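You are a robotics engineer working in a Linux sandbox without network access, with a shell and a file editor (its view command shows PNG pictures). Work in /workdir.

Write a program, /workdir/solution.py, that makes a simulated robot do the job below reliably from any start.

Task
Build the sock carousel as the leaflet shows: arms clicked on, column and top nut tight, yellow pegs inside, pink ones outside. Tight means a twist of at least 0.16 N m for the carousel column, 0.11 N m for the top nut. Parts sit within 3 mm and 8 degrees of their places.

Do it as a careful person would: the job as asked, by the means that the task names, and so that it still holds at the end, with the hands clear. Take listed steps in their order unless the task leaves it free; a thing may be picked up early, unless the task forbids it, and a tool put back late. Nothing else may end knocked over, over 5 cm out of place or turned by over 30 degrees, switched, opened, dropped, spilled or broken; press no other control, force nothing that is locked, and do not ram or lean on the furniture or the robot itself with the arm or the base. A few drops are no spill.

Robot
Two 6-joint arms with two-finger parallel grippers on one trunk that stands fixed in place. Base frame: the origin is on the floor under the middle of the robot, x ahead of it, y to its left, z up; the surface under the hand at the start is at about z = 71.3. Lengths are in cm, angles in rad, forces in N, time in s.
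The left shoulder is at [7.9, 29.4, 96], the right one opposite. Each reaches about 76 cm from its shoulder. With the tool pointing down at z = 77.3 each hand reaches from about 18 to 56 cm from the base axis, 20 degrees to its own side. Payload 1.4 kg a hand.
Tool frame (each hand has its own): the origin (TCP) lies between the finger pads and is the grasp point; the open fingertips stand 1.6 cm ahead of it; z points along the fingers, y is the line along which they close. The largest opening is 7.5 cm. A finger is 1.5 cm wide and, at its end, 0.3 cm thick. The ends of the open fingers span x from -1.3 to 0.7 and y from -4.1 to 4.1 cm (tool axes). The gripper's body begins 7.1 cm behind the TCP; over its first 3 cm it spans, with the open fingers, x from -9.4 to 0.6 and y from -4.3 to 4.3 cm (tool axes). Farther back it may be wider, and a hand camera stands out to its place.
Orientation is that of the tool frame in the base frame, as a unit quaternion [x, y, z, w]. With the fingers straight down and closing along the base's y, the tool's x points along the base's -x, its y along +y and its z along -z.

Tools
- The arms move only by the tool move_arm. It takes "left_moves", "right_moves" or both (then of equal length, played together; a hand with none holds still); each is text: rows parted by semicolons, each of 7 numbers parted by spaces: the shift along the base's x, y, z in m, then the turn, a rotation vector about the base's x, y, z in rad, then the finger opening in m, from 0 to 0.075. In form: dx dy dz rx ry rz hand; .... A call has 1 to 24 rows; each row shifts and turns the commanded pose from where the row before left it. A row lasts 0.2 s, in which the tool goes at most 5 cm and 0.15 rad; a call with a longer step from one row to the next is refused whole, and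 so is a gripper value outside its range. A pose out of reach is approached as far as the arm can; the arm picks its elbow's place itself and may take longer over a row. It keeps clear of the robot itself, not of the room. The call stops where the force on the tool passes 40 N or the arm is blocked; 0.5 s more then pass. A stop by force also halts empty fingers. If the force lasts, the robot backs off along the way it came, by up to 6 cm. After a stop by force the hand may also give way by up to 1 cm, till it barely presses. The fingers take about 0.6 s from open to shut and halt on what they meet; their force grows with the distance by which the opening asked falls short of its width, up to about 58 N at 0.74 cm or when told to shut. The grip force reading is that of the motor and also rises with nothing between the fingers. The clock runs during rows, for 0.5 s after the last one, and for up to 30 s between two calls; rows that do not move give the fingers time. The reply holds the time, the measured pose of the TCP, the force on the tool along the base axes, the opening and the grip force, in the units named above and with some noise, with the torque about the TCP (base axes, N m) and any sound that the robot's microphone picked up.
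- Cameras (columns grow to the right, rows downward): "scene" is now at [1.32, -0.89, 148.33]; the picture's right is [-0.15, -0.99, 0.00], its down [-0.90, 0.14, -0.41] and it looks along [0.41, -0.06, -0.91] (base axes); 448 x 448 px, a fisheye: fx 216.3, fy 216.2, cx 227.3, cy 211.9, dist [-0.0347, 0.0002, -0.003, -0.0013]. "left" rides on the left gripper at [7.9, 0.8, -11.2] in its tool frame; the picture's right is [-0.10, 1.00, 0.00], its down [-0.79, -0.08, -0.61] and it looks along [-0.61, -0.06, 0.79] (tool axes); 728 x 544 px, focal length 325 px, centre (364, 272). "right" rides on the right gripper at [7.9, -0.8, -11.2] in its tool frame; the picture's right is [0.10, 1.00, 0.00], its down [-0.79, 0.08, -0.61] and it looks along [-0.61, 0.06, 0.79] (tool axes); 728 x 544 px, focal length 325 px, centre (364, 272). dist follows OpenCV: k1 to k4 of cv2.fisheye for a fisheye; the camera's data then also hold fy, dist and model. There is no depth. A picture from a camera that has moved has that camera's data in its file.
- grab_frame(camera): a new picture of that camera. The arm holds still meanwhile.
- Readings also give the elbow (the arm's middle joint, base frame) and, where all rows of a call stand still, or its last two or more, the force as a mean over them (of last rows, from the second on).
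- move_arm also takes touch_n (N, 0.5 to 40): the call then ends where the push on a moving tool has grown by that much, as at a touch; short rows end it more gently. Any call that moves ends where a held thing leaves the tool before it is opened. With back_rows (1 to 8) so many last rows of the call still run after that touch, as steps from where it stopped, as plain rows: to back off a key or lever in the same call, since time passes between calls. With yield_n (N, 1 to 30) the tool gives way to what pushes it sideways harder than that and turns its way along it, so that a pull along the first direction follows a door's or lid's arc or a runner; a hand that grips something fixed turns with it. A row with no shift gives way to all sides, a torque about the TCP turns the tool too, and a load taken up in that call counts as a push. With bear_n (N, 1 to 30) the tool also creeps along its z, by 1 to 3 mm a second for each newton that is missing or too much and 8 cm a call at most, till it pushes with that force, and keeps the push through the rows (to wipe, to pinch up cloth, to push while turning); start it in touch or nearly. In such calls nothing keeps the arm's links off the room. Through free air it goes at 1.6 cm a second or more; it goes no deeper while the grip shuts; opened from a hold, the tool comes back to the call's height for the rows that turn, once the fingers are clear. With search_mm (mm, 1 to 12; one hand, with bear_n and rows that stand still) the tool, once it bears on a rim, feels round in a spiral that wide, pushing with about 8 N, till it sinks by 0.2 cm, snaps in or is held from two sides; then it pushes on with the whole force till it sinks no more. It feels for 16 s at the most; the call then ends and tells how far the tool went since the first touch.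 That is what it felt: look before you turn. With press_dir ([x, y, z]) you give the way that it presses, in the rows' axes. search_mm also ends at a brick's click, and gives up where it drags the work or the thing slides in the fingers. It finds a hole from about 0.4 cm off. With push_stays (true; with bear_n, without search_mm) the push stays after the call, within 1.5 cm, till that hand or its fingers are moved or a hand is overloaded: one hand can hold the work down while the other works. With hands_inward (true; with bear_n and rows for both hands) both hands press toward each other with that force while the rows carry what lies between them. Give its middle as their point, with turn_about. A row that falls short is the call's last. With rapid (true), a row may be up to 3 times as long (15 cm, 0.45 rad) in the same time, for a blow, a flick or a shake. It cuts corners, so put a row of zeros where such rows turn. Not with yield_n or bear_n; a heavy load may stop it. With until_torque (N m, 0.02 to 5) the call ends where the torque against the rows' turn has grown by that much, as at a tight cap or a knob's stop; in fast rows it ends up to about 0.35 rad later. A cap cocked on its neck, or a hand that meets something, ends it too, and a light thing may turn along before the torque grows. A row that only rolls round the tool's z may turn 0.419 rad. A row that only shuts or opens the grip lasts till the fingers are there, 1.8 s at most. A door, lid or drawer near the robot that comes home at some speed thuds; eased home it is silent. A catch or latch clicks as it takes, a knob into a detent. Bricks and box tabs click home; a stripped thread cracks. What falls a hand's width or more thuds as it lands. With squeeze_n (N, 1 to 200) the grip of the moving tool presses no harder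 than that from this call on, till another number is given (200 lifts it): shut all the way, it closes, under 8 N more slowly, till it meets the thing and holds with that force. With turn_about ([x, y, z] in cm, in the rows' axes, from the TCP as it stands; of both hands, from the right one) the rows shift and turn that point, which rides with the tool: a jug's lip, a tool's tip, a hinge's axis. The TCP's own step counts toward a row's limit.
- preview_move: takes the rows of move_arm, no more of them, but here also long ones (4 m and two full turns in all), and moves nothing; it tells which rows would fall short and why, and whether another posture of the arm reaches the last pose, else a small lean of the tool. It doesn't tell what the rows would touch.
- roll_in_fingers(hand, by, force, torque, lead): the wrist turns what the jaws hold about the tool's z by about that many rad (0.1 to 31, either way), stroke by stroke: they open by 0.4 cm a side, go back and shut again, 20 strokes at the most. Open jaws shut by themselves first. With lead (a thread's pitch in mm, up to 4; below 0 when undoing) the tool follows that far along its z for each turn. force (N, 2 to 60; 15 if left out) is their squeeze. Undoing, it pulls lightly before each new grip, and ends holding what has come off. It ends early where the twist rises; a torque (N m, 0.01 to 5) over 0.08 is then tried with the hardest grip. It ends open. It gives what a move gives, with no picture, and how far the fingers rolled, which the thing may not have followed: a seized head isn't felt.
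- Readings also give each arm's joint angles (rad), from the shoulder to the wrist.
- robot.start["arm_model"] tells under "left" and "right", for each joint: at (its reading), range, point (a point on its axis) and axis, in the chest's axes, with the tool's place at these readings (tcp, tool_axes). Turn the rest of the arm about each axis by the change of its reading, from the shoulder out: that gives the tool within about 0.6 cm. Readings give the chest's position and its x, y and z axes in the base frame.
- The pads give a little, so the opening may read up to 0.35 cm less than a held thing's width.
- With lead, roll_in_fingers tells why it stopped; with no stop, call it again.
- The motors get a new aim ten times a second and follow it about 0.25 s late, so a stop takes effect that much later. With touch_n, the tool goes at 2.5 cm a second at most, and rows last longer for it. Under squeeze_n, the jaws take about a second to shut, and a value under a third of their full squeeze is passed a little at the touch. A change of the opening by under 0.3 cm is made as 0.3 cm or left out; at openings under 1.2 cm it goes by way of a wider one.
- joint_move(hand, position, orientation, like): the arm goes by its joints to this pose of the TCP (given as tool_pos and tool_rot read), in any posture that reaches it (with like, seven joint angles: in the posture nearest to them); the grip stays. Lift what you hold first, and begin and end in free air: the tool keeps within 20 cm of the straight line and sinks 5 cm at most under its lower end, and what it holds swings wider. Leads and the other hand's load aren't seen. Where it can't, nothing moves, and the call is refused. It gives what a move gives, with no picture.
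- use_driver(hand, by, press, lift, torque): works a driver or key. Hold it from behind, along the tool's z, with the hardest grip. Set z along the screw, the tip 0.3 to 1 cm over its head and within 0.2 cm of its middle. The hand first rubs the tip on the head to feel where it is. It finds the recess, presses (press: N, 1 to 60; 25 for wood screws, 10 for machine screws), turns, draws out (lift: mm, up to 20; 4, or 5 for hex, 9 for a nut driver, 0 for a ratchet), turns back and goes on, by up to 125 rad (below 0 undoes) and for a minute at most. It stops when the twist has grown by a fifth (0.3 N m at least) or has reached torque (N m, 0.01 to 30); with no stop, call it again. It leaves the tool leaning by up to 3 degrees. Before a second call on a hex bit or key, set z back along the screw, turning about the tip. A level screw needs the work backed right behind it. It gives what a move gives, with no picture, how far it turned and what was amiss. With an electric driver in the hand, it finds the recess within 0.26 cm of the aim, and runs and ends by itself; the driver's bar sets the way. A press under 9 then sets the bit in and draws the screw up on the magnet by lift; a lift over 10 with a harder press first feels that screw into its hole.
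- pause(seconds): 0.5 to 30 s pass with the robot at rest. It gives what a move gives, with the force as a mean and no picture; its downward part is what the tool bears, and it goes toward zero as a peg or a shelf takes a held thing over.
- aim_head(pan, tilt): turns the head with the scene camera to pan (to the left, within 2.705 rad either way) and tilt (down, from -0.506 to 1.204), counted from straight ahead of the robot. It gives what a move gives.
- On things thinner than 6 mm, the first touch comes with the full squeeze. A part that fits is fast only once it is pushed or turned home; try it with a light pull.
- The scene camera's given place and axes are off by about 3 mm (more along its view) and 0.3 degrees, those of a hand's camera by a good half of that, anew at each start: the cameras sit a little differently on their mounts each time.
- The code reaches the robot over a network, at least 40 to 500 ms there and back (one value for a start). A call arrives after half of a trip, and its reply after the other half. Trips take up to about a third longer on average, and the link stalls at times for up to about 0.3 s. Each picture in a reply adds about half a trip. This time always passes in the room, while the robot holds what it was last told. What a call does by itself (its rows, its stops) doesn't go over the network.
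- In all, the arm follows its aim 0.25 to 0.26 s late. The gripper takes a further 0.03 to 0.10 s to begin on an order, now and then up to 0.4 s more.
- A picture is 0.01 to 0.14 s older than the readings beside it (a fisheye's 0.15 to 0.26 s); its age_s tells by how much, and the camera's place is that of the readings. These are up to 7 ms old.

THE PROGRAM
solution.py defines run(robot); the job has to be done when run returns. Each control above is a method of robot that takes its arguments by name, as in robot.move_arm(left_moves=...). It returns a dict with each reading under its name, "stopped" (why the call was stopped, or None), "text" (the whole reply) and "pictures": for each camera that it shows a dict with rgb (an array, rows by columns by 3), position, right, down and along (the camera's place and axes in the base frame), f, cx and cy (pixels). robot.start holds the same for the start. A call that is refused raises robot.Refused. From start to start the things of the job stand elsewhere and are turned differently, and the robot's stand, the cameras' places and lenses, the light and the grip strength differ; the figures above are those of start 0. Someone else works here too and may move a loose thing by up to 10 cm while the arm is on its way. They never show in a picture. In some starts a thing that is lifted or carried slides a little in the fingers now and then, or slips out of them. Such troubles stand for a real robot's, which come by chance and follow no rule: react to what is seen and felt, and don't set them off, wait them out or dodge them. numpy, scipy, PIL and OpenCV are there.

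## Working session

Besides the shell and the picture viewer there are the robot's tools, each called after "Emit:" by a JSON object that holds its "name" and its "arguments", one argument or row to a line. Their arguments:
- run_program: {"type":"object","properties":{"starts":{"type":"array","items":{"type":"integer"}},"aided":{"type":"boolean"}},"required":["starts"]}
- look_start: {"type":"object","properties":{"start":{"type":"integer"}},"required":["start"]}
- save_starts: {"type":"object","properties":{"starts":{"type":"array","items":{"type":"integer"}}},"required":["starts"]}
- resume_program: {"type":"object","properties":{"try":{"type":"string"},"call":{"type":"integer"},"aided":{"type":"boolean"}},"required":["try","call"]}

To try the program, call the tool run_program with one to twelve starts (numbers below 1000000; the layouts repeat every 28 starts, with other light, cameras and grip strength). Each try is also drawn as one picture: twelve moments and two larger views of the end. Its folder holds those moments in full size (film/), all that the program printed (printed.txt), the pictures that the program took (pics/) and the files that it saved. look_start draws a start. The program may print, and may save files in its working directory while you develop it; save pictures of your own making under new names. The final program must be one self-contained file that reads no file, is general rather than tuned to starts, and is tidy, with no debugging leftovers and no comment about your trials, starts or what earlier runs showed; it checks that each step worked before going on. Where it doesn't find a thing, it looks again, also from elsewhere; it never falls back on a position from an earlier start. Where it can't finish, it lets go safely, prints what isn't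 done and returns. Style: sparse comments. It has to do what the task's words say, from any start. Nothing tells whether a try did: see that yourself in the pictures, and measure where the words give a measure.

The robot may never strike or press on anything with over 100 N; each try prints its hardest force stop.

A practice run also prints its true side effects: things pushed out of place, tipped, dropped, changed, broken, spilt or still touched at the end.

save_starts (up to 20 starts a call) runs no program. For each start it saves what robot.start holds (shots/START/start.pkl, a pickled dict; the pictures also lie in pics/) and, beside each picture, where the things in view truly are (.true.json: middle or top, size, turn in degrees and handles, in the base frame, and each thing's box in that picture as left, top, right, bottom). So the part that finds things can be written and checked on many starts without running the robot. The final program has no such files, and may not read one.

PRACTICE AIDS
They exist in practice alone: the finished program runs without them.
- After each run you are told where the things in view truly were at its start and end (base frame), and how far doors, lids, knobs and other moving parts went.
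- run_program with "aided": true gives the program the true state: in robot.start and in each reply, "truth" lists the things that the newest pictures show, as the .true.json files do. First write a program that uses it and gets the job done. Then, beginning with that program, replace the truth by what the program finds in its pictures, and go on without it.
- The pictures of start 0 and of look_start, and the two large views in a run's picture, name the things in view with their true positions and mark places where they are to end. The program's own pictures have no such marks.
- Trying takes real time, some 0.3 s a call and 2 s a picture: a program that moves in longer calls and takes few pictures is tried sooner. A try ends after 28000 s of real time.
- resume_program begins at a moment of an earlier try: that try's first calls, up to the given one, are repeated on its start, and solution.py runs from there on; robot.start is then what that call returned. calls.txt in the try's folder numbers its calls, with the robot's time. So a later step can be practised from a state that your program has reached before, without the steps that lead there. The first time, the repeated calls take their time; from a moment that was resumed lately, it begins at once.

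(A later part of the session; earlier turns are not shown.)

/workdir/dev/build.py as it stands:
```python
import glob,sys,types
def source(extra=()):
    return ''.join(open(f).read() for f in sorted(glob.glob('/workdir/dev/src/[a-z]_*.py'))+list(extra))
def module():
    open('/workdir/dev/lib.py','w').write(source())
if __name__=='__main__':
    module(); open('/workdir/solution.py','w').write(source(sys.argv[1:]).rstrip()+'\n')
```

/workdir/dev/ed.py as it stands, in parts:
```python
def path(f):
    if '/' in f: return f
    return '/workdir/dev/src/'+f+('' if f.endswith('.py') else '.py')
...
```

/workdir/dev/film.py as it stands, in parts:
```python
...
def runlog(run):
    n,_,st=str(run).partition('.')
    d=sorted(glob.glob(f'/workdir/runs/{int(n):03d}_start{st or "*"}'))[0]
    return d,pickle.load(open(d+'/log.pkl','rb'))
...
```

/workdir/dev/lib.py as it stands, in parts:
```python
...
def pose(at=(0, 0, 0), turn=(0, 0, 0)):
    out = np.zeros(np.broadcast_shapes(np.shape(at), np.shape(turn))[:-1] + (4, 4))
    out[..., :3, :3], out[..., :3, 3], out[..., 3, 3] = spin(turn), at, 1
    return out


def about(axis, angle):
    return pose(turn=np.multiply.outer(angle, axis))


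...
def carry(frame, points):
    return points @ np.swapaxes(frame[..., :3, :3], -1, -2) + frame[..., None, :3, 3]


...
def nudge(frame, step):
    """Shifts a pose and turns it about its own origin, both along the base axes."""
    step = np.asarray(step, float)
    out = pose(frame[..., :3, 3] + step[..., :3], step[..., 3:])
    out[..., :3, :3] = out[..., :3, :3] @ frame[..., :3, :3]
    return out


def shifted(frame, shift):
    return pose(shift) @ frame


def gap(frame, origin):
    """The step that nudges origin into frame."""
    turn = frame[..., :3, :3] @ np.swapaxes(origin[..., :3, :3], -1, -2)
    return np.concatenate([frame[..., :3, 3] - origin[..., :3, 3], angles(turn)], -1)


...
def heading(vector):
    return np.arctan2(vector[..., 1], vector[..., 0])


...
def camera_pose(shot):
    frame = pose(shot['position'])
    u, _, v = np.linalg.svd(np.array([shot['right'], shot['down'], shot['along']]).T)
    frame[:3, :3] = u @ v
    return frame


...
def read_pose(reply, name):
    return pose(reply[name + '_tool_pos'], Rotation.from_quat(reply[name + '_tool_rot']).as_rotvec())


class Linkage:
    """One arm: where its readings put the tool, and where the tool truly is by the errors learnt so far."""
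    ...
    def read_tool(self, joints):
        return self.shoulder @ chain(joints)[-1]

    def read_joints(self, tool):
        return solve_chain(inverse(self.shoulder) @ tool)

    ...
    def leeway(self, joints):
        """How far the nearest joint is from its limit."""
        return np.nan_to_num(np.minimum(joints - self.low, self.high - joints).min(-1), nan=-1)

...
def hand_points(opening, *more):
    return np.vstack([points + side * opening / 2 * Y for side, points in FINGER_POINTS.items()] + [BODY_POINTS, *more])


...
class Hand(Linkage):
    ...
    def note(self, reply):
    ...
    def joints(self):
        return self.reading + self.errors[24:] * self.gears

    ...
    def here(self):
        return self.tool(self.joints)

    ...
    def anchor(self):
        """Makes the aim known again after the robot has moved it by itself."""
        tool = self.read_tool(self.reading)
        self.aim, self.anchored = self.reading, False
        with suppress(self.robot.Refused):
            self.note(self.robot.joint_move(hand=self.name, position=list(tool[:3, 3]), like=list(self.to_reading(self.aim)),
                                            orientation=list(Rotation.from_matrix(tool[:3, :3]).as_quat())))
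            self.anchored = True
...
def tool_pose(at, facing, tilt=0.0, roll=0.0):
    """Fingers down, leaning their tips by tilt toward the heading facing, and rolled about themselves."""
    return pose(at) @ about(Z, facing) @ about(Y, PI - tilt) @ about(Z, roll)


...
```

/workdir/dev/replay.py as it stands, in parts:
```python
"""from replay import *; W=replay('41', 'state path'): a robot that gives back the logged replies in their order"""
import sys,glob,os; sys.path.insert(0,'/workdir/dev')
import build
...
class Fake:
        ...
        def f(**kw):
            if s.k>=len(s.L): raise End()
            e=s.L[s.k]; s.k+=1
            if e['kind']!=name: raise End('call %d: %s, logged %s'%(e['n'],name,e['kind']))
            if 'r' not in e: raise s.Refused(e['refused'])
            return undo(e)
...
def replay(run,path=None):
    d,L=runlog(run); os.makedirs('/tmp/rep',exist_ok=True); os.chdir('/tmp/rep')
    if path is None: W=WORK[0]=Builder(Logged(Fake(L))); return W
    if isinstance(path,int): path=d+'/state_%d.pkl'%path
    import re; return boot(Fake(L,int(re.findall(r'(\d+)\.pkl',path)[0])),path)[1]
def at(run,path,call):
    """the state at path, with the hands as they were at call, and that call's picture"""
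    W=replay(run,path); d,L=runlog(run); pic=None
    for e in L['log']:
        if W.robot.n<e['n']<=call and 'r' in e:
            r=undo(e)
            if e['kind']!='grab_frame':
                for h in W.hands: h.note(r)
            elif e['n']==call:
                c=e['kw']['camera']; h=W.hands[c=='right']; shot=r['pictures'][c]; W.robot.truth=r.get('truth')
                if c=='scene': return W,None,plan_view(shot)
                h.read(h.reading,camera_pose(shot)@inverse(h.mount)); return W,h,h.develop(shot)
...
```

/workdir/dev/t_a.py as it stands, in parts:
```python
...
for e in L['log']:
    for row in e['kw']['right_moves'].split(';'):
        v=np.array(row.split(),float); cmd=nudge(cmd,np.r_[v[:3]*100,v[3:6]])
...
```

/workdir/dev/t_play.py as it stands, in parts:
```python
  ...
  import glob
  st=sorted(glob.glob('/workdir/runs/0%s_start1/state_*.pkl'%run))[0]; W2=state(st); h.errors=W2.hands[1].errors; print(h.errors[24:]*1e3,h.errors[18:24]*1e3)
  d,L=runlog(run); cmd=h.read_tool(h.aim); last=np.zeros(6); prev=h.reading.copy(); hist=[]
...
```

```bash
cd /workdir && cat > dev/joints.py <<'E'
"""dev/py dev/joints.py RUN.start state first last: joints and their lag behind the aim (mrad), by replay"""
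import sys; sys.path.insert(0,'/workdir/dev')
from replay import *
import replay as R
run,first,last=sys.argv[1],int(sys.argv[2]),int(sys.argv[3]); d,L=runlog(run)
st=max(n for n in (int(f.split('_')[-1][:-4]) for f in glob.glob(d+'/state_*.pkl')) if n<first)
W=replay(run,st); np.set_printoptions(precision=0,suppress=True,linewidth=200)
print('usual',[1000*h.usual_leads for h in W.hands])
cmd={h.name:h.read_tool(h.aim) for h in W.hands}
for e in L['log']:
    if st<e['n']<=last and 'r' in e and e['kind']!='grab_frame':
        h=W.hands['right_moves' in e['kw'] or e['kw'].get('hand')=='right']; before=h.reading.copy(); h.note(e['r']); aims=[]
        if e['kind']=='joint_move': cmd[h.name]=pose(e['kw']['position'],Rotation.from_quat(e['kw']['orientation']).as_rotvec()); continue
        for row in e['kw'][h.name+'_moves'].split(';'):
            v=np.array(row.split(),float); cmd[h.name]=nudge(cmd[h.name],v[:6]*[100,100,100,1,1,1]); aims.append(h.read_joints(cmd[h.name]))
        if e['r']['stopped']: cmd[h.name]=h.read_tool(h.reading)
        if e['n']>=first: print(e['n'],'moved',1000*(h.reading-before),'lead',1000*(aims[max(-2,-len(aims))]-h.reading),'z %.2f'%h.here[2,3],h.force)
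E
dev/py dev/joints.py 56.15 778 812; dev/py dev/joints.py 56.12 590 606
```

```text
usual [array([[-11., -22., -17.,  -9., -13., -13.],
       [  8.,  20.,   4.,  12.,  12.,   9.]]), array([[ -4., -31., -20., -15., -13., -11.],
       [  6.,  20.,  12.,  15.,  12.,  10.]])]
778 moved [ -10.  -54.  166. -119.   20.   15.] lead [ -3. -25.  -0.  -8.  15.  -1.] z 93.35 [2. 5. 2.]
779 moved [  0.   0.  -0. -10.  -1. -11.] lead [ -0. -18.  -4.  -6.  10.  -9.] z 93.40 [-0.  1. -1.]
780 moved [ 0. -0.  0.  5.  0. -5.] lead [ -0. -18.  -5.  15.   9.  -8.] z 93.38 [ 1.  2. -1.]
782 moved [ 1.  1. -0.  9. -0. -5.] lead [ -1. -19.  -4.  11.   9.  -6.] z 93.33 [-0. -1. -3.]
783 moved [ 0. -0. -0.  0.  0.  0.] lead [ -1. -19.  -4. -13.   8.  -1.] z 93.34 [ 0.  0. -1.]
784 moved [-1. -0. -0. -8. -0. -4.] lead [  0. -18.  -4.  -8.   8.  -8.] z 93.37 [1. 4. 0.]
785 moved [ 2. -0.  0.  0.  0.  8.] lead [ -1. -18.  -4.  -4.   8.  10.] z 93.38 [ 2.  2. -1.]
787 moved [-0. 19.  1.  1.  0. -0.] lead [-1. 29. -5. -5.  8.  5.] z 92.56 [-2. -4.  2.]
789 moved [ -0.  18. -49.  38.   0.  -1.] lead [-0.  2.  8. -7.  8.  6.] z 92.91 [-4. -7. -4.]
791 moved [ 2. -2. -0. -0. -0.  0.] lead [ -2. -39. -11.  11.   8.   6.] z 92.98 [ 1.  3. -2.]
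792 moved [ 0. -0. -0.  0. -0. -9.] lead [ -1. -45. -11.   8.   8. -12.] z 92.99 [ 2.  3. -3.]
793 moved [-1. -1.  1. -1. -0. -8.] lead [  0. -50. -12.   9.   8. -11.] z 92.99 [ 3.  6. -2.]
794 moved [-0. -0. -0.  0.  1.  6.] lead [  1. -56. -12.   9.   8.  10.] z 93.00 [ 1.  3. -4.]
796 moved [ 0. -0. -0.  0. -1. -0.] lead [  1. -57. -12.   8.   9.   5.] z 93.01 [ 4.  7. -3.]
797 moved [ 0. -0.  0.  0. -0.  0.] lead [  1. -57. -12.   8.   9.   5.] z 93.01 [ 5.  8. -2.]
798 moved [-1. -0.  1. -0.  0. -4.] lead [  1. -56. -13.   8.   9. -13.] z 93.00 [ 1.  0. -4.]
799 moved [-0. -3.  5. -3.  1.  6.] lead [  1. -54. -18.  12.   8.  10.] z 92.99 [ 5.  8. -3.]
801 moved [  0. -12. -24.  16.  -1.  -0.] lead [  1. -32. -19.  12.   8.  12.] z 94.19 [ 0. -1. -4.]
802 moved [-1. 14. -6.  4. -0.  6.] lead [ 1. 20. -8.  5.  8.  7.] z 93.81 [-1. -3. -1.]
803 moved [-0.  0. -1. -1. -0. -0.] lead [ 2. 24. -7.  5.  9.  2.] z 93.81 [-4. -7. -2.]
804 moved [-1. -1.  1. -0.  0.  0.] lead [ 3. 17. 11.  5.  8. 13.] z 93.82 [0. 0. 1.]
806 moved [ 2. 29.  0.  2.  1.  0.] lead [ 0. 28.  6.  3.  7.  7.] z 92.41 [-1. -3.  4.]
808 moved [ -0.  13. -41.  30.   1.  -0.] lead [ 1. 13.  1.  1.  7.  8.] z 92.84 [-4. -7. -4.]
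810 moved [ -1.  11. -21.  15.  -2.  -8.] lead [  2.   5. -19.   8.   9.  -9.] z 92.88 [-4. -6. -5.]
811 moved [ 1.  2. -4.  3.  1. 14.] lead [  2.   2. -35.  17.   8.  16.] z 92.91 [-4. -6. -5.]
812 moved [-0. -0. -0.  0.  1.  1.] lead [  2.   3. -44.  23.   6.  10.] z 92.91 [-3. -5. -5.]
usual [array([[ -9., -21., -12., -11., -13., -11.],
       [  7.,  14.,  11.,  10.,  12.,  11.]]), array([[ -3., -45., -24., -13., -11.,  -8.],
       [  6.,  24.,   8.,  13.,  14.,   8.]])]
590 moved [ 934. -347.  272. -292.  770. 1255.] lead [-78.  13. -47.  18. -32. -66.] z 95.40 [3. 5. 1.]
592 moved [ -4.  68. -77.  45.  55.  24.] lead [ -3.  26. -12.  10.  16.  10.] z 94.01 [-3. -6. -2.]
593 moved [  1.   4.  33. -10.   0.  -1.] lead [ -2.  24. -14.  -6.  10.   6.] z 92.68 [-2. -4. -1.]
594 moved [ 1. -0. -1.  1.  0. -6.] lead [ -3.  16. -35.  -3.  10. -18.] z 92.73 [-2. -3. -1.]
595 moved [  1.   9. -21.  14.  -0. -14.] lead [ -2.   7. -21. -17.  10. -16.] z 92.82 [-1. -2. -1.]
596 moved [ -0.   0.  -1.   0.  -2. -11.] lead [ -1.   7. -38.  -9.  12. -20.] z 92.86 [-1.  1. -2.]
597 moved [  2.  10. -22.  15.   1.  -4.] lead [ -1.  -3. -22. -21.  12. -21.] z 92.87 [ 1.  0. -3.]
599 moved [  -1.   73. -152.  102.   -2.   -6.] lead [  0. -19.  16.  -9.  12. -11.] z 92.93 [-2. -6. -6.]
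600 moved [-561. -657. 1533. -763. -127. -134.] lead [  2. -26. -26.  37.  -8.  -6.] z 82.45 [0. 0. 1.]
602 moved [ 23.  64.  -1. -46.  53.   5.] lead [  8.  17.   2. -22.  12.  10.] z 80.47 [-2. -1.  1.]
603 moved [  2. -30. -16. -12.  -2.  -0.] lead [  7. -23.  -9. -16. -11.   5.] z 82.13 [-2. -1. -1.]
604 moved [ 1. 31.  1. -1.  0.  0.] lead [  3.  12.  16. -11.  -6.   5.] z 80.95 [ 2. -0.  1.]
605 moved [ -1. -17.   9.  -2.  -1.   0.] lead [  3. -26.  15. -20.  -6.   5.] z 81.26 [ 3.  3. -1.]
606 moved [ 0. -1. -0. -2.  0. -2.] lead [  2. -10.  -3.   0.   1.   2.] z 81.32 [-0.  0. -1.]
```

```bash
cd /workdir && cat > /tmp/probe.py <<'E'
def run(robot):
    import pickle
    rng=np.random.default_rng(0); out=[]
    hands=[Linkage(n,robot.start) for n in ('left','right')]
    t0=time.time()
    while len(out)<900:
        h=hands[len(out)%2]; start=read_pose(robot.start,h.name)
        y=rng.uniform(-25,40)*h.side; z=rng.uniform(75,92); end=np.array([16,y,z])
        tool=tool_pose(end,heading(end-h.shoulder[:3,3]),rng.uniform(-0.7,0.8))@about(X,rng.normal(0,0.3))@about(Z,rng.uniform(-2,2))
        tools=shifted(tool,np.outer(np.arange(14,-9,-1),X)); lee=h.leeway(h.read_joints(tools))
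        if lee[:12].min()<0.03 or carry(tool,hand_points(4))[:,2].min()<74: continue
        tools=tools[np.cumprod(lee>0.01)>0]; w=rng.choice([1.3,3.5,7.5])
        rows=gap(tools,np.concatenate([start[None],tools[:-1]]))*[0.01,0.01,0.01,1,1,1]
        text='; '.join(' '.join('%.6f'%v for v in (*r,w/100)) for r in rows)
        try: r=robot.preview_move(**{h.name+'_moves':text})['text']
        except robot.Refused as e: r='REFUSED '+str(e)
        out.append((h.name,tools,w,r))
        if len(out)<4: print(r[:500])
    pickle.dump((out,[(h.name,h.shoulder) for h in hands]),open('probe.pkl','wb'))
E
python3 dev/build.py dev/devrun.py dev/xlib.py /tmp/probe.py && python3 -c "import solution"
```

```text
(no output)
```

Emit:
{"name": "run_program", "arguments": {
  "starts": [35],
  "aided": true
}}

```text
start 35: the program ran to its end; ended at 62 s after 900 calls; force stops 0; side effects: none; picture: runs/057_start35/film.png
truly, at the start (base frame, cm): weighted carousel foot middle [36.9, 9.7, 75.8], turned -64.0 degrees; carousel hub middle [59.1, 3.0, 75.1], turned -53.0 degrees; carousel arm middle [36.1, -6.7, 74.5], turned -49.0 degrees; carousel arm middle [33.6, -9.8, 74.5], turned 137.0 degrees; carousel arm middle [44.3, -5.6, 74.5], turned -48.0 degrees; carousel arm middle [50.7, -2.9, 74.5], turned -40.0 degrees; yellow sock peg middle [47.4, -14.7, 76.0], turned 51.0 degrees; yellow sock peg middle [53.1, -24.0, 76.6], turned -145.0 degrees; yellow sock peg middle [62.9, -6.0, 76.6], turned 48.0 degrees; yellow sock peg middle [41.3, -14.1, 76.6], turned -18.0 degrees; pink sock peg middle [56.7, 9.3, 76.6], turned -54.0 degrees; pink sock peg middle [64.1, -24.3, 76.6], turned 108.0 degrees; pink sock peg middle [48.1, -25.2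, 76.6], turned -1.0 degrees; pink sock peg middle [18.8, 6.9, 76.6], turned -45.0 degrees; carousel column middle [50.2, 15.6, 75.6], turned 94.0 degrees; top nut middle [72.0, -8.5, 75.0], turned 165.0 degrees
truly, at the end (base frame, cm): weighted carousel foot middle [36.9, 9.7, 75.8], turned -64.0 degrees; carousel hub middle [59.1, 3.0, 75.1], turned -53.0 degrees; carousel arm middle [36.1, -6.7, 74.5], turned -49.0 degrees; carousel arm middle [33.6, -9.8, 74.5], turned 137.0 degrees; carousel arm middle [44.3, -5.6, 74.5], turned -48.0 degrees; carousel arm middle [50.7, -2.9, 74.5], turned -40.0 degrees; yellow sock peg middle [47.4, -14.7, 76.0], turned 51.0 degrees; yellow sock peg middle [53.1, -24.0, 76.6], turned -145.0 degrees; yellow sock peg middle [62.9, -6.0, 76.6], turned 48.0 degrees; yellow sock peg middle [41.3, -14.1, 76.6], turned -18.0 degrees; pink sock peg middle [56.7, 9.3, 76.6], turned -54.0 degrees; pink sock peg middle [64.1, -24.3, 76.6], turned 108.0 degrees; pink sock peg middle [48.1, -25.2, 76.6], turned -1.0 degrees; pink sock peg middle [18.8, 6.9, 76.6], turned -45.0 degrees; carousel column middle [50.2, 15.6, 75.6], turned 94.0 degrees; top nut middle [72.0, -8.5, 75.0], turned 165.0 degrees
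every row is in reach
right hand would fall short: row 11, 12, 13, 14, 15, 16, 17, 18, 19, 20, 21, 22, 23 (row 11: the arm would meet the robot's body; short by 1.0 cm and 0.0 rad; no clear posture reaches the last pose from here)
left hand would fall short: row 6, 7, 8, 9, 10, 11, 12, 13, 14, 15, 16, 17, 18, 19, 20, 21, 22, 23 (row 6: the arm would meet the robot's body; short by 0.5 cm and 0.0 rad; no clear posture reaches the last pose from here)
```

```bash
cd /workdir && wc -l dev/src/*.py && cat dev/src/e_space.py
```

```text
   106 dev/src/a_geom.py
   180 dev/src/b_shapes.py
   452 dev/src/c_vision.py
   324 dev/src/d_arm.py
   225 dev/src/e_space.py
   226 dev/src/f_hand.py
   344 dev/src/g_job.py
   780 dev/src/h_build.py
  2637 total
# ---------------------------------------------------------------- free space

def skin(solid, sides, spacing):
    """Points over the side faces of a lofted solid."""
    levels, points = solid.reshape(-1, sides, 3), []
    for low, high in zip(levels, levels[1:]):
        for outline in np.linspace(low, high, int(np.ceil(abs(high[0, 2] - low[0, 2]) / spacing)) + 1):
            for a, b in zip(outline, np.roll(outline, -1, 0)):
                points.append(np.linspace(a, b, int(np.ceil(length(b - a) / spacing)), endpoint=False))
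    points = np.vstack(points)
    return points[np.unique(np.round(points / (0.4 * spacing)), axis=0, return_index=True)[1]]


def cloud(shape, spacing):
    return np.vstack([skin(solid, (solid[:, 2] == solid[0, 2]).sum(), spacing) for solid in shape.solids])


def box_points(low, high, spacing):
    ticks = [np.linspace(a, b, int(np.ceil((b - a) / spacing)) + 1) for a, b in zip(low, high)]
    points = np.stack(np.meshgrid(*ticks), -1).reshape(-1, 3)
    return points[((points == low) | (points == high)).any(1)]


FINGER_POINTS = {side: np.vstack([skin(solid, 4, spacing) for solid, spacing in zip(finger.solids, (0.6, 0.8, 1.1, 1.6))])
                 for side, finger in FINGERS.items()}
BODY_POINTS = np.vstack([box_points((-10.3, -5, -8.6), (0.6, 5, -5.9), 1.7),
                         carry(pose([8.6, 0, -12], -0.66 * Y), box_points((-1.25, -2.1, -1.25), (1.25, 2.1, 1.25), 1.4)),
                         np.linspace((-1, 0, -13), (7, 0, -12), 6),
                         *[ring(3.2, z, 8) - 4.4 * X for z in (-11, -14, -17)]])
MOTOR_POINTS = box_points((-10.5, -3.2, -4.5), (3.2, 3.2, 2.3), 3.5)
SIGHT_LINES = np.linspace([(7.9, 0, -17), (7.9, 0, -13.6)], (1.5, 0, -2), 14).reshape(-1, 3)
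BALL = 4 * np.array([X, -X, Y, -Y, -Z])
WIDE = 7.5
TRUNK = np.array([16.2, 43.5, 86.5])
MARGINS = (0.1, 0.3, 0.6, 1.0, 2.0)


def hand_points(opening, *more):
    return np.vstack([points + side * opening / 2 * Y for side, points in FINGER_POINTS.items()] + [BODY_POINTS, *more])


def pad_points(opening):
    return np.vstack([points[points[:, 1] == 0][::2] + side * opening / 2 * Y for side, points in FINGER_POINTS.items()])


class Heights:
    """The height of whatever stands on each spot, widened by each of MARGINS."""
    STEP, CORNER, SIZE = 0.2, np.array([-20.0, -95.0]), (600, 900)

    def __init__(self, ground, bodies=()):
        self.top = ground.copy()
        for shape, frame in bodies:
            for solid in shape.solids:
                points = carry(frame, solid)
                cells = (points[:, :2] - self.CORNER) / self.STEP
                low = np.floor(cells.min(0)).astype(int).clip(0, np.array(self.SIZE) - 1)
                patch = self.top[low[0]:int(cells[:, 0].max()) + 2, low[1]:int(cells[:, 1].max()) + 2]
                mask = np.zeros(patch.shape, np.uint8)
                if mask.size:
                    cv2.fillConvexPoly(mask, cv2.convexHull(np.int32((cells - low)[:, ::-1] * 16)), 1, cv2.LINE_8, 4)
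                    patch[mask > 0] = np.maximum(patch[mask > 0], points[:, 2].max())
        self.layers = np.array([cv2.dilate(self.top, cv2.getStructuringElement(
            cv2.MORPH_ELLIPSE, (2 * int(margin / self.STEP + 0.1) + 1,) * 2)) for margin in MARGINS])

    @classmethod
    def ground(cls, room, arms):
        spots = np.dstack(np.meshgrid(*map(np.arange, cls.SIZE), indexing='ij')) * cls.STEP + cls.CORNER
        table, sheet = ((spots - frame[:2, 3]) @ frame[:2, :2] for frame in (room.table, room.leaflet))
        top = np.where((table[..., 0] < room.low[0] - 8) | (table[..., 1] > room.high[1] + 2), TABLE + 5, TABLE)
        leaning = (sheet[..., 0] > -0.4) & (sheet[..., 1] > -LEAFLET_HALF - 0.5)
        slope = TABLE + np.minimum(0.7 + LEAFLET_TOP / LEAFLET_DEPTH * sheet[..., 0], 30)
        top[leaning] = np.maximum(top, slope)[leaning]
        top[(table[..., 0] > room.high[0] - 0.5) | (table[..., 1] < room.low[1] + 0.5)] = 250
        top[(np.abs(spots) < TRUNK[:2]).all(-1)] = TRUNK[2]
        for arm in arms:
            top[length(spots - arm.shoulder[:2, 3]) < 6] = 100
        top[length(spots) < 7] = 250
        return np.float32(top)

    def clearance(self, points):
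        """The largest of MARGINS by which a set of points keeps clear, or 0; over the last two axes."""
        cells = np.round((points[..., :2] - self.CORNER) / self.STEP).astype(int).clip(0, np.array(self.SIZE) - 1)
        index, best = cells[..., 0] * self.SIZE[1] + cells[..., 1], np.zeros(points.shape[:-2])
        for margin, layer in zip(MARGINS, self.layers):
            top = layer.ravel()[index]
            need = np.where(top > TABLE, margin, min(margin, 0.1))
            best[(points[..., 2] > top + need).all(-1)] = margin
        return best

    def arm_clearance(self, arm, joints, points):
        """Like clearance, for a whole arm. The robot also refuses poses that meet its trunk by its own reckoning."""
        links, allowed = arm.links(np.nan_to_num(joints)), arm.leeway(joints) > 0
        limbs = [carry(links[3], BALL)] + [point(links[2], share * FOREARM * Z)[..., None, :] + BALL for share in (0.4, 0.7)]
        every = np.concatenate([carry(links[-1], points), carry(links[4], MOTOR_POINTS)] + limbs, -2)
        if (links[-1][..., 0, 3] < 34).any():
            allowed &= (np.abs(carry(arm.read_tool(np.nan_to_num(joints)), points)) > TRUNK + 0.3).any(-1).all(-1)
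        return self.clearance(every) * allowed


# ---------------------------------------------------------------- ways to hold a part

@dataclass
class Grips:
    """Tool poses in a part's frame, with the width held and the lean away from straight above."""
    frames: np.ndarray
    widths: np.ndarray
    leans: np.ndarray
    costs: np.ndarray

    def __getitem__(self, index):
        return Grips(self.frames[index], self.widths[index], self.leans[index], self.costs[index])

    def __add__(self, other):
        return Grips(*map(np.concatenate, zip(vars(self).values(), vars(other).values())))

    def leaning(self, least, most):
        return self[np.abs(np.degrees(self.leans) - (least + most) / 2) < (most - least) / 2 + 0.5]

    def openings(self, play):
        return np.minimum(self.widths + play * (self.widths > 0), WIDE)


def pinches(place, width, leans, floor=-9.0, pad=(-0.2, 0, 0.7), turn=0.0, cost=0.0):
    """Grips that put a spot of the pads on place; the fingertips stay above floor."""
    leans = np.radians(leans)
    frames = pose(place, turn * Z) @ about(Y, PI - leans) @ pose(-np.array(pad))
    frames[:, 2, 3] += np.maximum(0, floor - carry(frames, FINGERS[1].solids[0])[..., 2].min(1))
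    return Grips(frames, np.full(len(leans), width), leans, cost + 0.5 * leans ** 2)


def touches(leans, rolls):
    """Grips that put the lowest spot of the shut fingertips on the origin."""
    leans, rolls = np.radians(list(product(leans, rolls))).T
    frames = about(Y, PI - leans) @ about(Z, rolls)
    tips = carry(frames, oblong(0.57, 0.3, 1.6, -0.13))
    share = np.exp(-20 * tips[..., 2:])
    frames[:, :3, 3] = -(share * tips).sum(1) / share.sum(1)
    return Grips(frames, 0 * leans, leans, 0.5 * leans ** 2)


def lying_pinches(leans, turn, z=4.65, widths=(1.98, 1.38), cost=0.0):
    """Fingertip grips on a peg that lies on either of its sides; with no turn they point toward its tip."""
    grips = []
    for (rest, _, _), width in zip(PEG_RESTS[1:], widths):
        frame = shifted(lying_at(PEGS['pink'], rest, 0, np.zeros(3)), -TABLE * Z)
        grips.append(pinches(point(frame, z * Z) * (X + Y), width, leans, 0.2, TIPS, heading(-frame[:3, 2]) + turn, cost))
        grips[-1].frames = inverse(frame) @ grips[-1].frames
    return grips[0] + grips[1]


def variants(kind, frame):
    """The poses that are the same to a gripper."""
    return frame @ about(Z, yaws(1 if kind is ARM else 2 if kind in PEGS.values() else 36, 2 * PI))


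FLAT_LEANS = [-30, -15, 0, 10, 20, 30, 40, 46, 52, 57]
PEG_LEANS = [-30, -15, 0, 10, 20, 30, 40, 50, 60]
SIDE_LEANS = [side * lean for side in (-1, 1) for lean in (30, 40, 50, 60, 68, 75, 90, 102, 115, 130)]
CROSS_LEANS = [side * lean for side in (-1, 1) for lean in (50, 70, 90, 110, 130)]
TIPS = (-0.1, 0, 1.2)
PEG_GRIPS = (pinches((0, 0, 4.8), 1.38, PEG_LEANS, PEG_NECK + 0.35)
             + pinches((0, 0, 4.8), 1.98, PEG_LEANS, PEG_NECK + 0.35, turn=PI / 2, cost=2.5))
PEG_GRIPS.costs += np.minimum(4 * (PEG_GRIPS.leans - 0.25) ** 2, 2.5)
COLUMN_GRIPS = pinches((0, 0, 7.0), 2.85, [0], pad=(0, 0, 0.8)) + pinches((0, 0, 5.5), 2.85, SIDE_LEANS, pad=(-0.4, 0, 0.6))
HUB_GRIPS, NUT_GRIPS = pinches((0, 0, 0.5), 5.8, FLAT_LEANS, 0.2), pinches((0, 0, 1.0), 2.85, FLAT_LEANS, 0.5)
ARM_GRIPS = pinches((PIN_HOLE + 0.2, 0, 0.5), 1.8, FLAT_LEANS, 0.2)
REVERSE_GRIPS = pinches((PIN_HOLE + 0.8, 0, 0.5), 1.8, FLAT_LEANS, 0.2, turn=PI, cost=0.9)
RAISING = lying_pinches([42, 47, 52, 57], 0) + lying_pinches([-32, -27], PI)
# grips for fitting a part: the camera sees both the part and its slot
GRIPS = {COLUMN: COLUMN_GRIPS.leaning(0, 90), HUB: HUB_GRIPS.leaning(0, 57), NUT: NUT_GRIPS.leaning(0, 57),
         ARM: ARM_GRIPS.leaning(-30, 52) + REVERSE_GRIPS.leaning(0, 52), **dict.fromkeys(PEGS.values(), PEG_GRIPS.leaning(-15, 60))}
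# grips for moving a part about on the table
CARRIES = {COLUMN: sum((pinches((0, 0, z), 2.85, CROSS_LEANS, pad=TIPS, cost=0.7) for z in (2.2, 4.5, 6.8)), COLUMN_GRIPS),
           HUB: HUB_GRIPS + pinches((-0.9, 0, 0.7), 5.65, FLAT_LEANS[-4:], 0.2, TIPS, cost=0.7),
           NUT: NUT_GRIPS + pinches((-0.3, 0, 1.5), 2.75, FLAT_LEANS[-6:] + [62], 0.5, TIPS, cost=0.7),
           ARM: sum([pinches((x, 0, 0.5), 1.8, FLAT_LEANS[1::2], 0.2, turn=turn) for x in (-1.5, 1, 3.8) for turn in (0, PI)]
                    + [pinches((4.3 * side, 0, 0.6), 1.8, FLAT_LEANS[-4:], 0.2, TIPS, PI * (side > 0), 0.7) for side in (-1, 1)],
                    ARM_GRIPS + REVERSE_GRIPS),
           **dict.fromkeys(PEGS.values(), RAISING + lying_pinches([0, 25], 0) + lying_pinches([0, 25, 47, 57], PI)
                           + lying_pinches([0, 20, 35, 47, 57], PI / 2, PEG_TOP / 2, (PEG_TOP, PEG_TOP), 3))}
PEG_CARRIES = sum((pinches((0, 0, 4.95), width, [59, 63, 66], PEG_NECK, TIPS, turn, 1 + turn / 2)
                   for width, turn in ((1.38, 0), (1.98, PI / 2))), replace(PEG_GRIPS, costs=0.3 * PEG_GRIPS.costs))
TOUCHES = touches([0], [0]) + touches([15, 30, 40, 46, 52], [0, -60, 60])
LONG_TOUCHES = TOUCHES + touches([46, 52, 57], [-90, 90])
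FLAT_TOUCHES = LONG_TOUCHES + touches([65, 72, 79], [-90, -60, 60, 90])
STRADDLES = pinches((2, 0, 0.2), 2.4, [-15, 0, 15, 30, 45]) + pinches((2, 0, 0.2), 2.4, [-15, 0, 15, 30, 45], turn=PI)


@dataclass
class Handle:
    """Where and how the shut fingertips drag a part, by how much at most, and the share of their way that it follows."""
    spots: np.ndarray
    grips: Grips
    spans: tuple
    share: float = 1.0
    push: float = 2.5
    hooks: bool = False
    cost: float = 3.0


HANDLES = {HUB: [Handle(np.array([HUB_TOP * Z]), TOUCHES, (3, 6, 9, 12)), Handle(ring(0.9, HUB_TOP + 0.3, 6), LONG_TOUCHES, (3,), 0.6)],
           NUT: [Handle(ring(2.0, NUT_TOP - 0.4, 12), LONG_TOUCHES, (3, 6), push=0.8, hooks=True),
                 Handle(ring(0.7, NUT_TOP, 8), LONG_TOUCHES, (3,), 0.4)],
           ARM: [Handle(np.outer(list(PEG_HOLES.values()), X) + ARM_TOP * Z, TOUCHES, (3, 6, 9, 12))],
           **dict.fromkeys(PEGS.values(), [Handle(np.array([PEG_TOP * Z]), FLAT_TOUCHES, (6,), push=1.5, cost=15)])}


@dataclass
class Move:
    """Carrying a part with one grip from source to target; index is its slot, unless it is only set down again."""
    cost: float
    part: Part
    hand: 'Hand'
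    grip: Grips
    source: np.ndarray
    target: np.ndarray
    index: int = None
    spin: float = 0.0
    handle: Handle = None

    @property
    def way(self):
        return self.handle.share * (self.target - self.source)[:3, 3]
```

```bash
cd /workdir && cat dev/src/f_hand.py
```

```text
# ---------------------------------------------------------------- moving a hand

FRICTION = np.array([0.0075, 0.019, 0.011, 0.0095, 0.0125, 0.0125])
STIFFNESS = np.array([70, 70, 60, 10, 10, 10])
PLAY = np.array([0.003, 0.003, 0.002, 0.002, 0.003, 0.003])
SCATTER = np.array([0.0018, 0.004, 0.0035, 0.003, 0.002, 0.0015])
JOINT_SETS = np.array(list(np.ndindex((2,) * 6)))[1:]


def jacobian(joints):
    """How each joint moves the tool, in cm and rad."""
    frames = chain(joints)
    axes = np.stack([frame[..., :3, :3] @ axis for frame, axis in zip(frames, AXES)], -2)
    arms = np.stack([frames[-1][..., :3, 3] - frame[..., :3, 3] for frame in frames[:-1]], -2)
    return np.swapaxes(np.concatenate([np.cross(axes, arms), axes], -1), -1, -2)


def bend(joints, force):
    """The lead with which the soft joints make the tool press with this force."""
    return np.asarray(force) / 100 @ jacobian(joints)[..., :3, :] / STIFFNESS


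@dataclass
class Load:
    """A part in the fingers; seat is its pose in the tool frame, taken is that pose as of the pick or the last slip."""
    kind: Kind
    seat: np.ndarray
    taken: np.ndarray
    width: float
    move: Move

    @property
    def points(self):
        return carry(self.seat, cloud(self.kind.shape, 0.8))


class Hand(Linkage):
    """One arm in motion. Its joints stop short of their aim, so the aim runs ahead by a lead for each direction."""

    def __init__(self, robot, name):
        super().__init__(name, robot.start)
        self.robot, self.told, self.anchored, self.heard = robot, WIDE, False, ''
        self.reading, self.gears = np.zeros(6), np.zeros(6)
        self.load, self.last_held = None, np.full(3, -100.0)
        self.note(robot.start)
        self.aim = self.reading
        self.leads = self.usual_leads = np.array([-FRICTION, FRICTION])

    def note(self, reply):
        self.reply = reply
        self.heard += str(reply.get('heard') or '')
        self.read(self.from_reading(reply[self.name + '_joint angles']), read_pose(reply, self.name))
        self.width = reply[self.name + '_gripper_width']
        self.force = np.array(reply.get(self.name + '_mean force', reply[self.name + '_wrist_force']))
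        self.torque = np.array(reply[self.name + '_torque'])
        if self.load:
            self.last_held = self.here[:3, 3]

    def read(self, joints, tool):
        """Joins the rounded readings of the joints and of the tool, and follows the play in the gears."""
        scale = np.array([1 / 0.006] * 3 + [1 / 0.0006] * 3)
        rows = np.vstack([jacobian(joints) * scale[:, None], np.eye(6) / 0.0006])
        joints = joints + np.linalg.lstsq(rows, np.r_[gap(tool, self.read_tool(joints)) * scale, np.zeros(6)], None)[0]
        self.gears, self.reading = (self.gears + (joints - self.reading) / PLAY).clip(-1, 1), joints

    @property
    def joints(self):
        return self.reading + self.errors[24:] * self.gears

    @property
    def here(self):
        return self.tool(self.joints)

    def look(self):
        shot = self.robot.grab_frame(camera=self.name)['pictures'][self.name]
        self.read(self.reading, camera_pose(shot) @ inverse(self.mount))
        return self.develop(shot)

    def develop(self, shot):
        camera = self.here @ self.lens()
        grey = shot['rgb'][470:530, 280:460].reshape(-1, 3).mean(0)
        picture = Picture(shot['rgb'], camera, shot['f'], (shot['cx'] - 0.5, shot['cy'] - 0.5), grey)
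        picture.view = View(self, self.reading, self.gears, camera)
        picture.cover_hand(self.here, self.width)
        return picture

    def send(self, aims, opening=None, **options):
        """Plays the aims as rows; tells whether all of them ran."""
        self.told = self.told if opening is None else min(opening, WIDE)
        while len(aims):
            stops = np.vstack([self.aim, aims])
            tools = self.read_tool(stops)
            steps = gap(tools[1:], tools[:-1]) / (3 if options.get('rapid') else 1)
            counts = np.maximum(length(steps[:, :3]) / 4.5, length(steps[:, 3:]) / 0.14).astype(int) + 2
            aims = np.vstack([np.linspace(a, b, count)[1:] for a, b, count in zip(stops, stops[1:], counts)])
            batch, aims = np.vstack([self.aim, aims[:24]]), aims[24:]
            tools = self.read_tool(batch)
            rows = gap(tools[1:], tools[:-1]) * [0.01, 0.01, 0.01, 1, 1, 1]
            text = '; '.join(' '.join('%.6f' % value for value in (*row, self.told / 100)) for row in rows)
            self.aim = batch[-1]
            self.note(self.robot.move_arm(**{self.name + '_moves': text}, **options))
            if self.reply['stopped']:
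                self.aim, self.anchored = self.reading, False
                return False
            if 'out of reach' in self.reply['text']:
                self.anchor()
        return True

    def lead_along(self, path, slack=0.0015):
        aims, aim, at = [], self.joints + (self.aim - self.joints).clip(*self.leads), self.joints
        for stop in path:
            moves = np.abs(stop - at) > slack
            aim = np.where(moves, stop + np.where(stop > at, self.leads[1], self.leads[0]), aim)
            at = np.where(moves, stop, at)
            aims.append(aim)
        return np.array(aims)

    def follow(self, path, push=0.0, opening=None, way=-Z, **options):
        """Takes the tool along a path of joints, pressing along way with push; the fingers move first."""
        aims = np.clip(self.lead_along(path) + bend(path, push * way), self.low, self.high)
        if opening is not None and abs(min(opening, WIDE) - self.told) > 0.05:
            aims = np.vstack([self.aim, aims])
        return self.send(aims, opening, **options)

    def paced(self, start, end, pace):
        tools = self.read_tool(np.linspace(start, end, 9))
        steps = gap(tools[1:], tools[:-1])
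        count = 8 * max(length(steps[:, :3]).max() / pace, length(steps[:, 3:]).max() / (0.03 * pace + 0.005))
        return np.linspace(start, end, int(count) + 2)[1:]

    def swing(self, *stops, pace=4.0, **options):
        stops = [self.joints, *stops]
        return self.follow(np.vstack([self.paced(a, b, pace) for a, b in zip(stops, stops[1:])]), **options)

    def line(self, target, pace):
        """Joints that take the tool straight toward target, as far as the arm reaches."""
        start = self.tool(self.joints)
        step = gap(target, start)
        count = int(max(length(step[:3]) / pace, length(step[3:]) / 0.12)) + 1
        path = self.joints_for(nudge(start, np.outer(np.arange(count + 1) / count, step)))
        path = path[np.cumprod(self.leeway(path) > -0.02) > 0]
        return path[1:] if len(path) > 1 else self.joints[None]

    def slide(self, target, pace=1.5, **options):
        return self.follow(self.line(target, pace), **options)

    def stay(self, rows, opening=None, **options):
        return self.send(np.tile(self.aim, (rows, 1)), opening, **options)

    def relax(self):
        """Takes the strain off the joints, so that nothing springs when the fingers open."""
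        self.send(np.tile(self.joints + self.leads.mean(0), (2, 1)))

    def step_to(self, goal, least=0.0015):
        """A short step in free air, from which the leads are learnt. No aim stays where its joint is about to slip."""
        start, goal = self.joints, goal.clip(self.low + FRICTION, self.high - FRICTION)
        aims = self.lead_along(np.vstack([self.paced(start, goal, 0.8), goal, goal]), least)
        rest = goal + (aims[-1] - goal).clip(*(self.leads + np.outer([0.4, -0.4], FRICTION)))
        if not self.send(np.vstack([aims, rest]).clip(self.low, self.high)):
            raise Trouble('the %s hand has met something' % self.name)
        if 'out of reach' not in self.reply['text']:
            leads = self.leads + 0.6 * (goal - self.joints).clip(-0.01, 0.01) * (np.outer([-1, 1], goal - start) > least)
            self.leads = leads.clip(np.outer([-2, 0], FRICTION) - 0.008, np.outer([0, 2], FRICTION) + 0.008)
            self.usual_leads = 0.88 * self.usual_leads + 0.12 * self.leads

    def settle(self, target, within=0.1, tries=4):
        goal = self.line(target, 2.0)[-1]
        for _ in range(tries):
            miss = gap(self.tool(goal), self.here)
            if length(miss[:3]) + 4 * length(miss[3:]) > within + 0.02:
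                self.step_to(goal)

    def slopes(self, tip):
        """How each joint moves a frame that rides on the tool."""
        return lever(self.here[:3, :3] @ tip[:3, 3]) @ both(self.base(self.errors)[:3, :3]) @ jacobian(self.joints)

    def miss(self, tip, rim, hover, weights):
        """How far tip is from hovering over rim so that the shoulder alone lowers it in, weighted along rim's axes."""
        way = self.slopes(tip)[:3, 1] / self.slopes(tip)[2, 1]
        weight = weights @ both(rim[:3, :3]).T
        weight[:, 2] -= weight[:, :2] @ way[:2] * bool(hover)
        return weight @ gap(shifted(rim, hover * way), self.here @ tip), weight @ self.slopes(tip)

    def trim(self, *aim, tries=4):
        """Takes out the miss with those joints that do it most exactly."""
        for _ in range(tries):
            miss, slopes = self.miss(*aim)
            if length(miss) < 0.8:
                break
            steps = np.linalg.pinv(slopes * JOINT_SETS[:, None]) @ miss
            left = ((steps @ slopes.T - miss) ** 2).sum(1) + JOINT_SETS @ (length(slopes.T) * SCATTER) ** 2
            self.step_to(self.joints + steps[left.argmin()], 1e-4)

    def dip(self, tip, depth):
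        """Lowers tip by the shoulder alone."""
        self.follow(self.joints - np.outer([0.5, 1, 1], depth / self.slopes(tip)[2, 1] * np.eye(6)[1]))

    def land(self, target):
        """Lowers the tool through target step by step until the load bears on something; gives its height over target."""
        for height in np.arange((self.here - target)[2, 3] - 0.3, -1.3, -0.3):
            before = self.here
            self.slide(shifted(target, height * Z))
            trace('   land', height, (self.here - target)[2, 3], self.force)
            if (before - self.here)[2, 3] < 0.12 and (self.here - target)[2, 3] > height + 0.35 * (height > 0.1):
                break
        self.relax()
        return (self.here - target)[2, 3]

    def points(self):
        return hand_points(self.width, self.load.points) if self.load else hand_points(self.width)

    def holds(self):
        return bool(self.load) and -0.5 < self.width - self.load.width < 0.35

    def check_load(self):
        if not self.holds():
            raise Trouble('the %s is not held properly' % self.load.kind.name)

    def anchor(self):
        """Makes the aim known again after the robot has moved it by itself."""
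        tool = self.read_tool(self.reading)
        self.aim, self.anchored = self.reading, False
        with suppress(self.robot.Refused):
            self.note(self.robot.joint_move(hand=self.name, position=list(tool[:3, 3]), like=list(self.to_reading(self.aim)),
                                            orientation=list(Rotation.from_matrix(tool[:3, :3]).as_quat())))
            self.anchored = True
```

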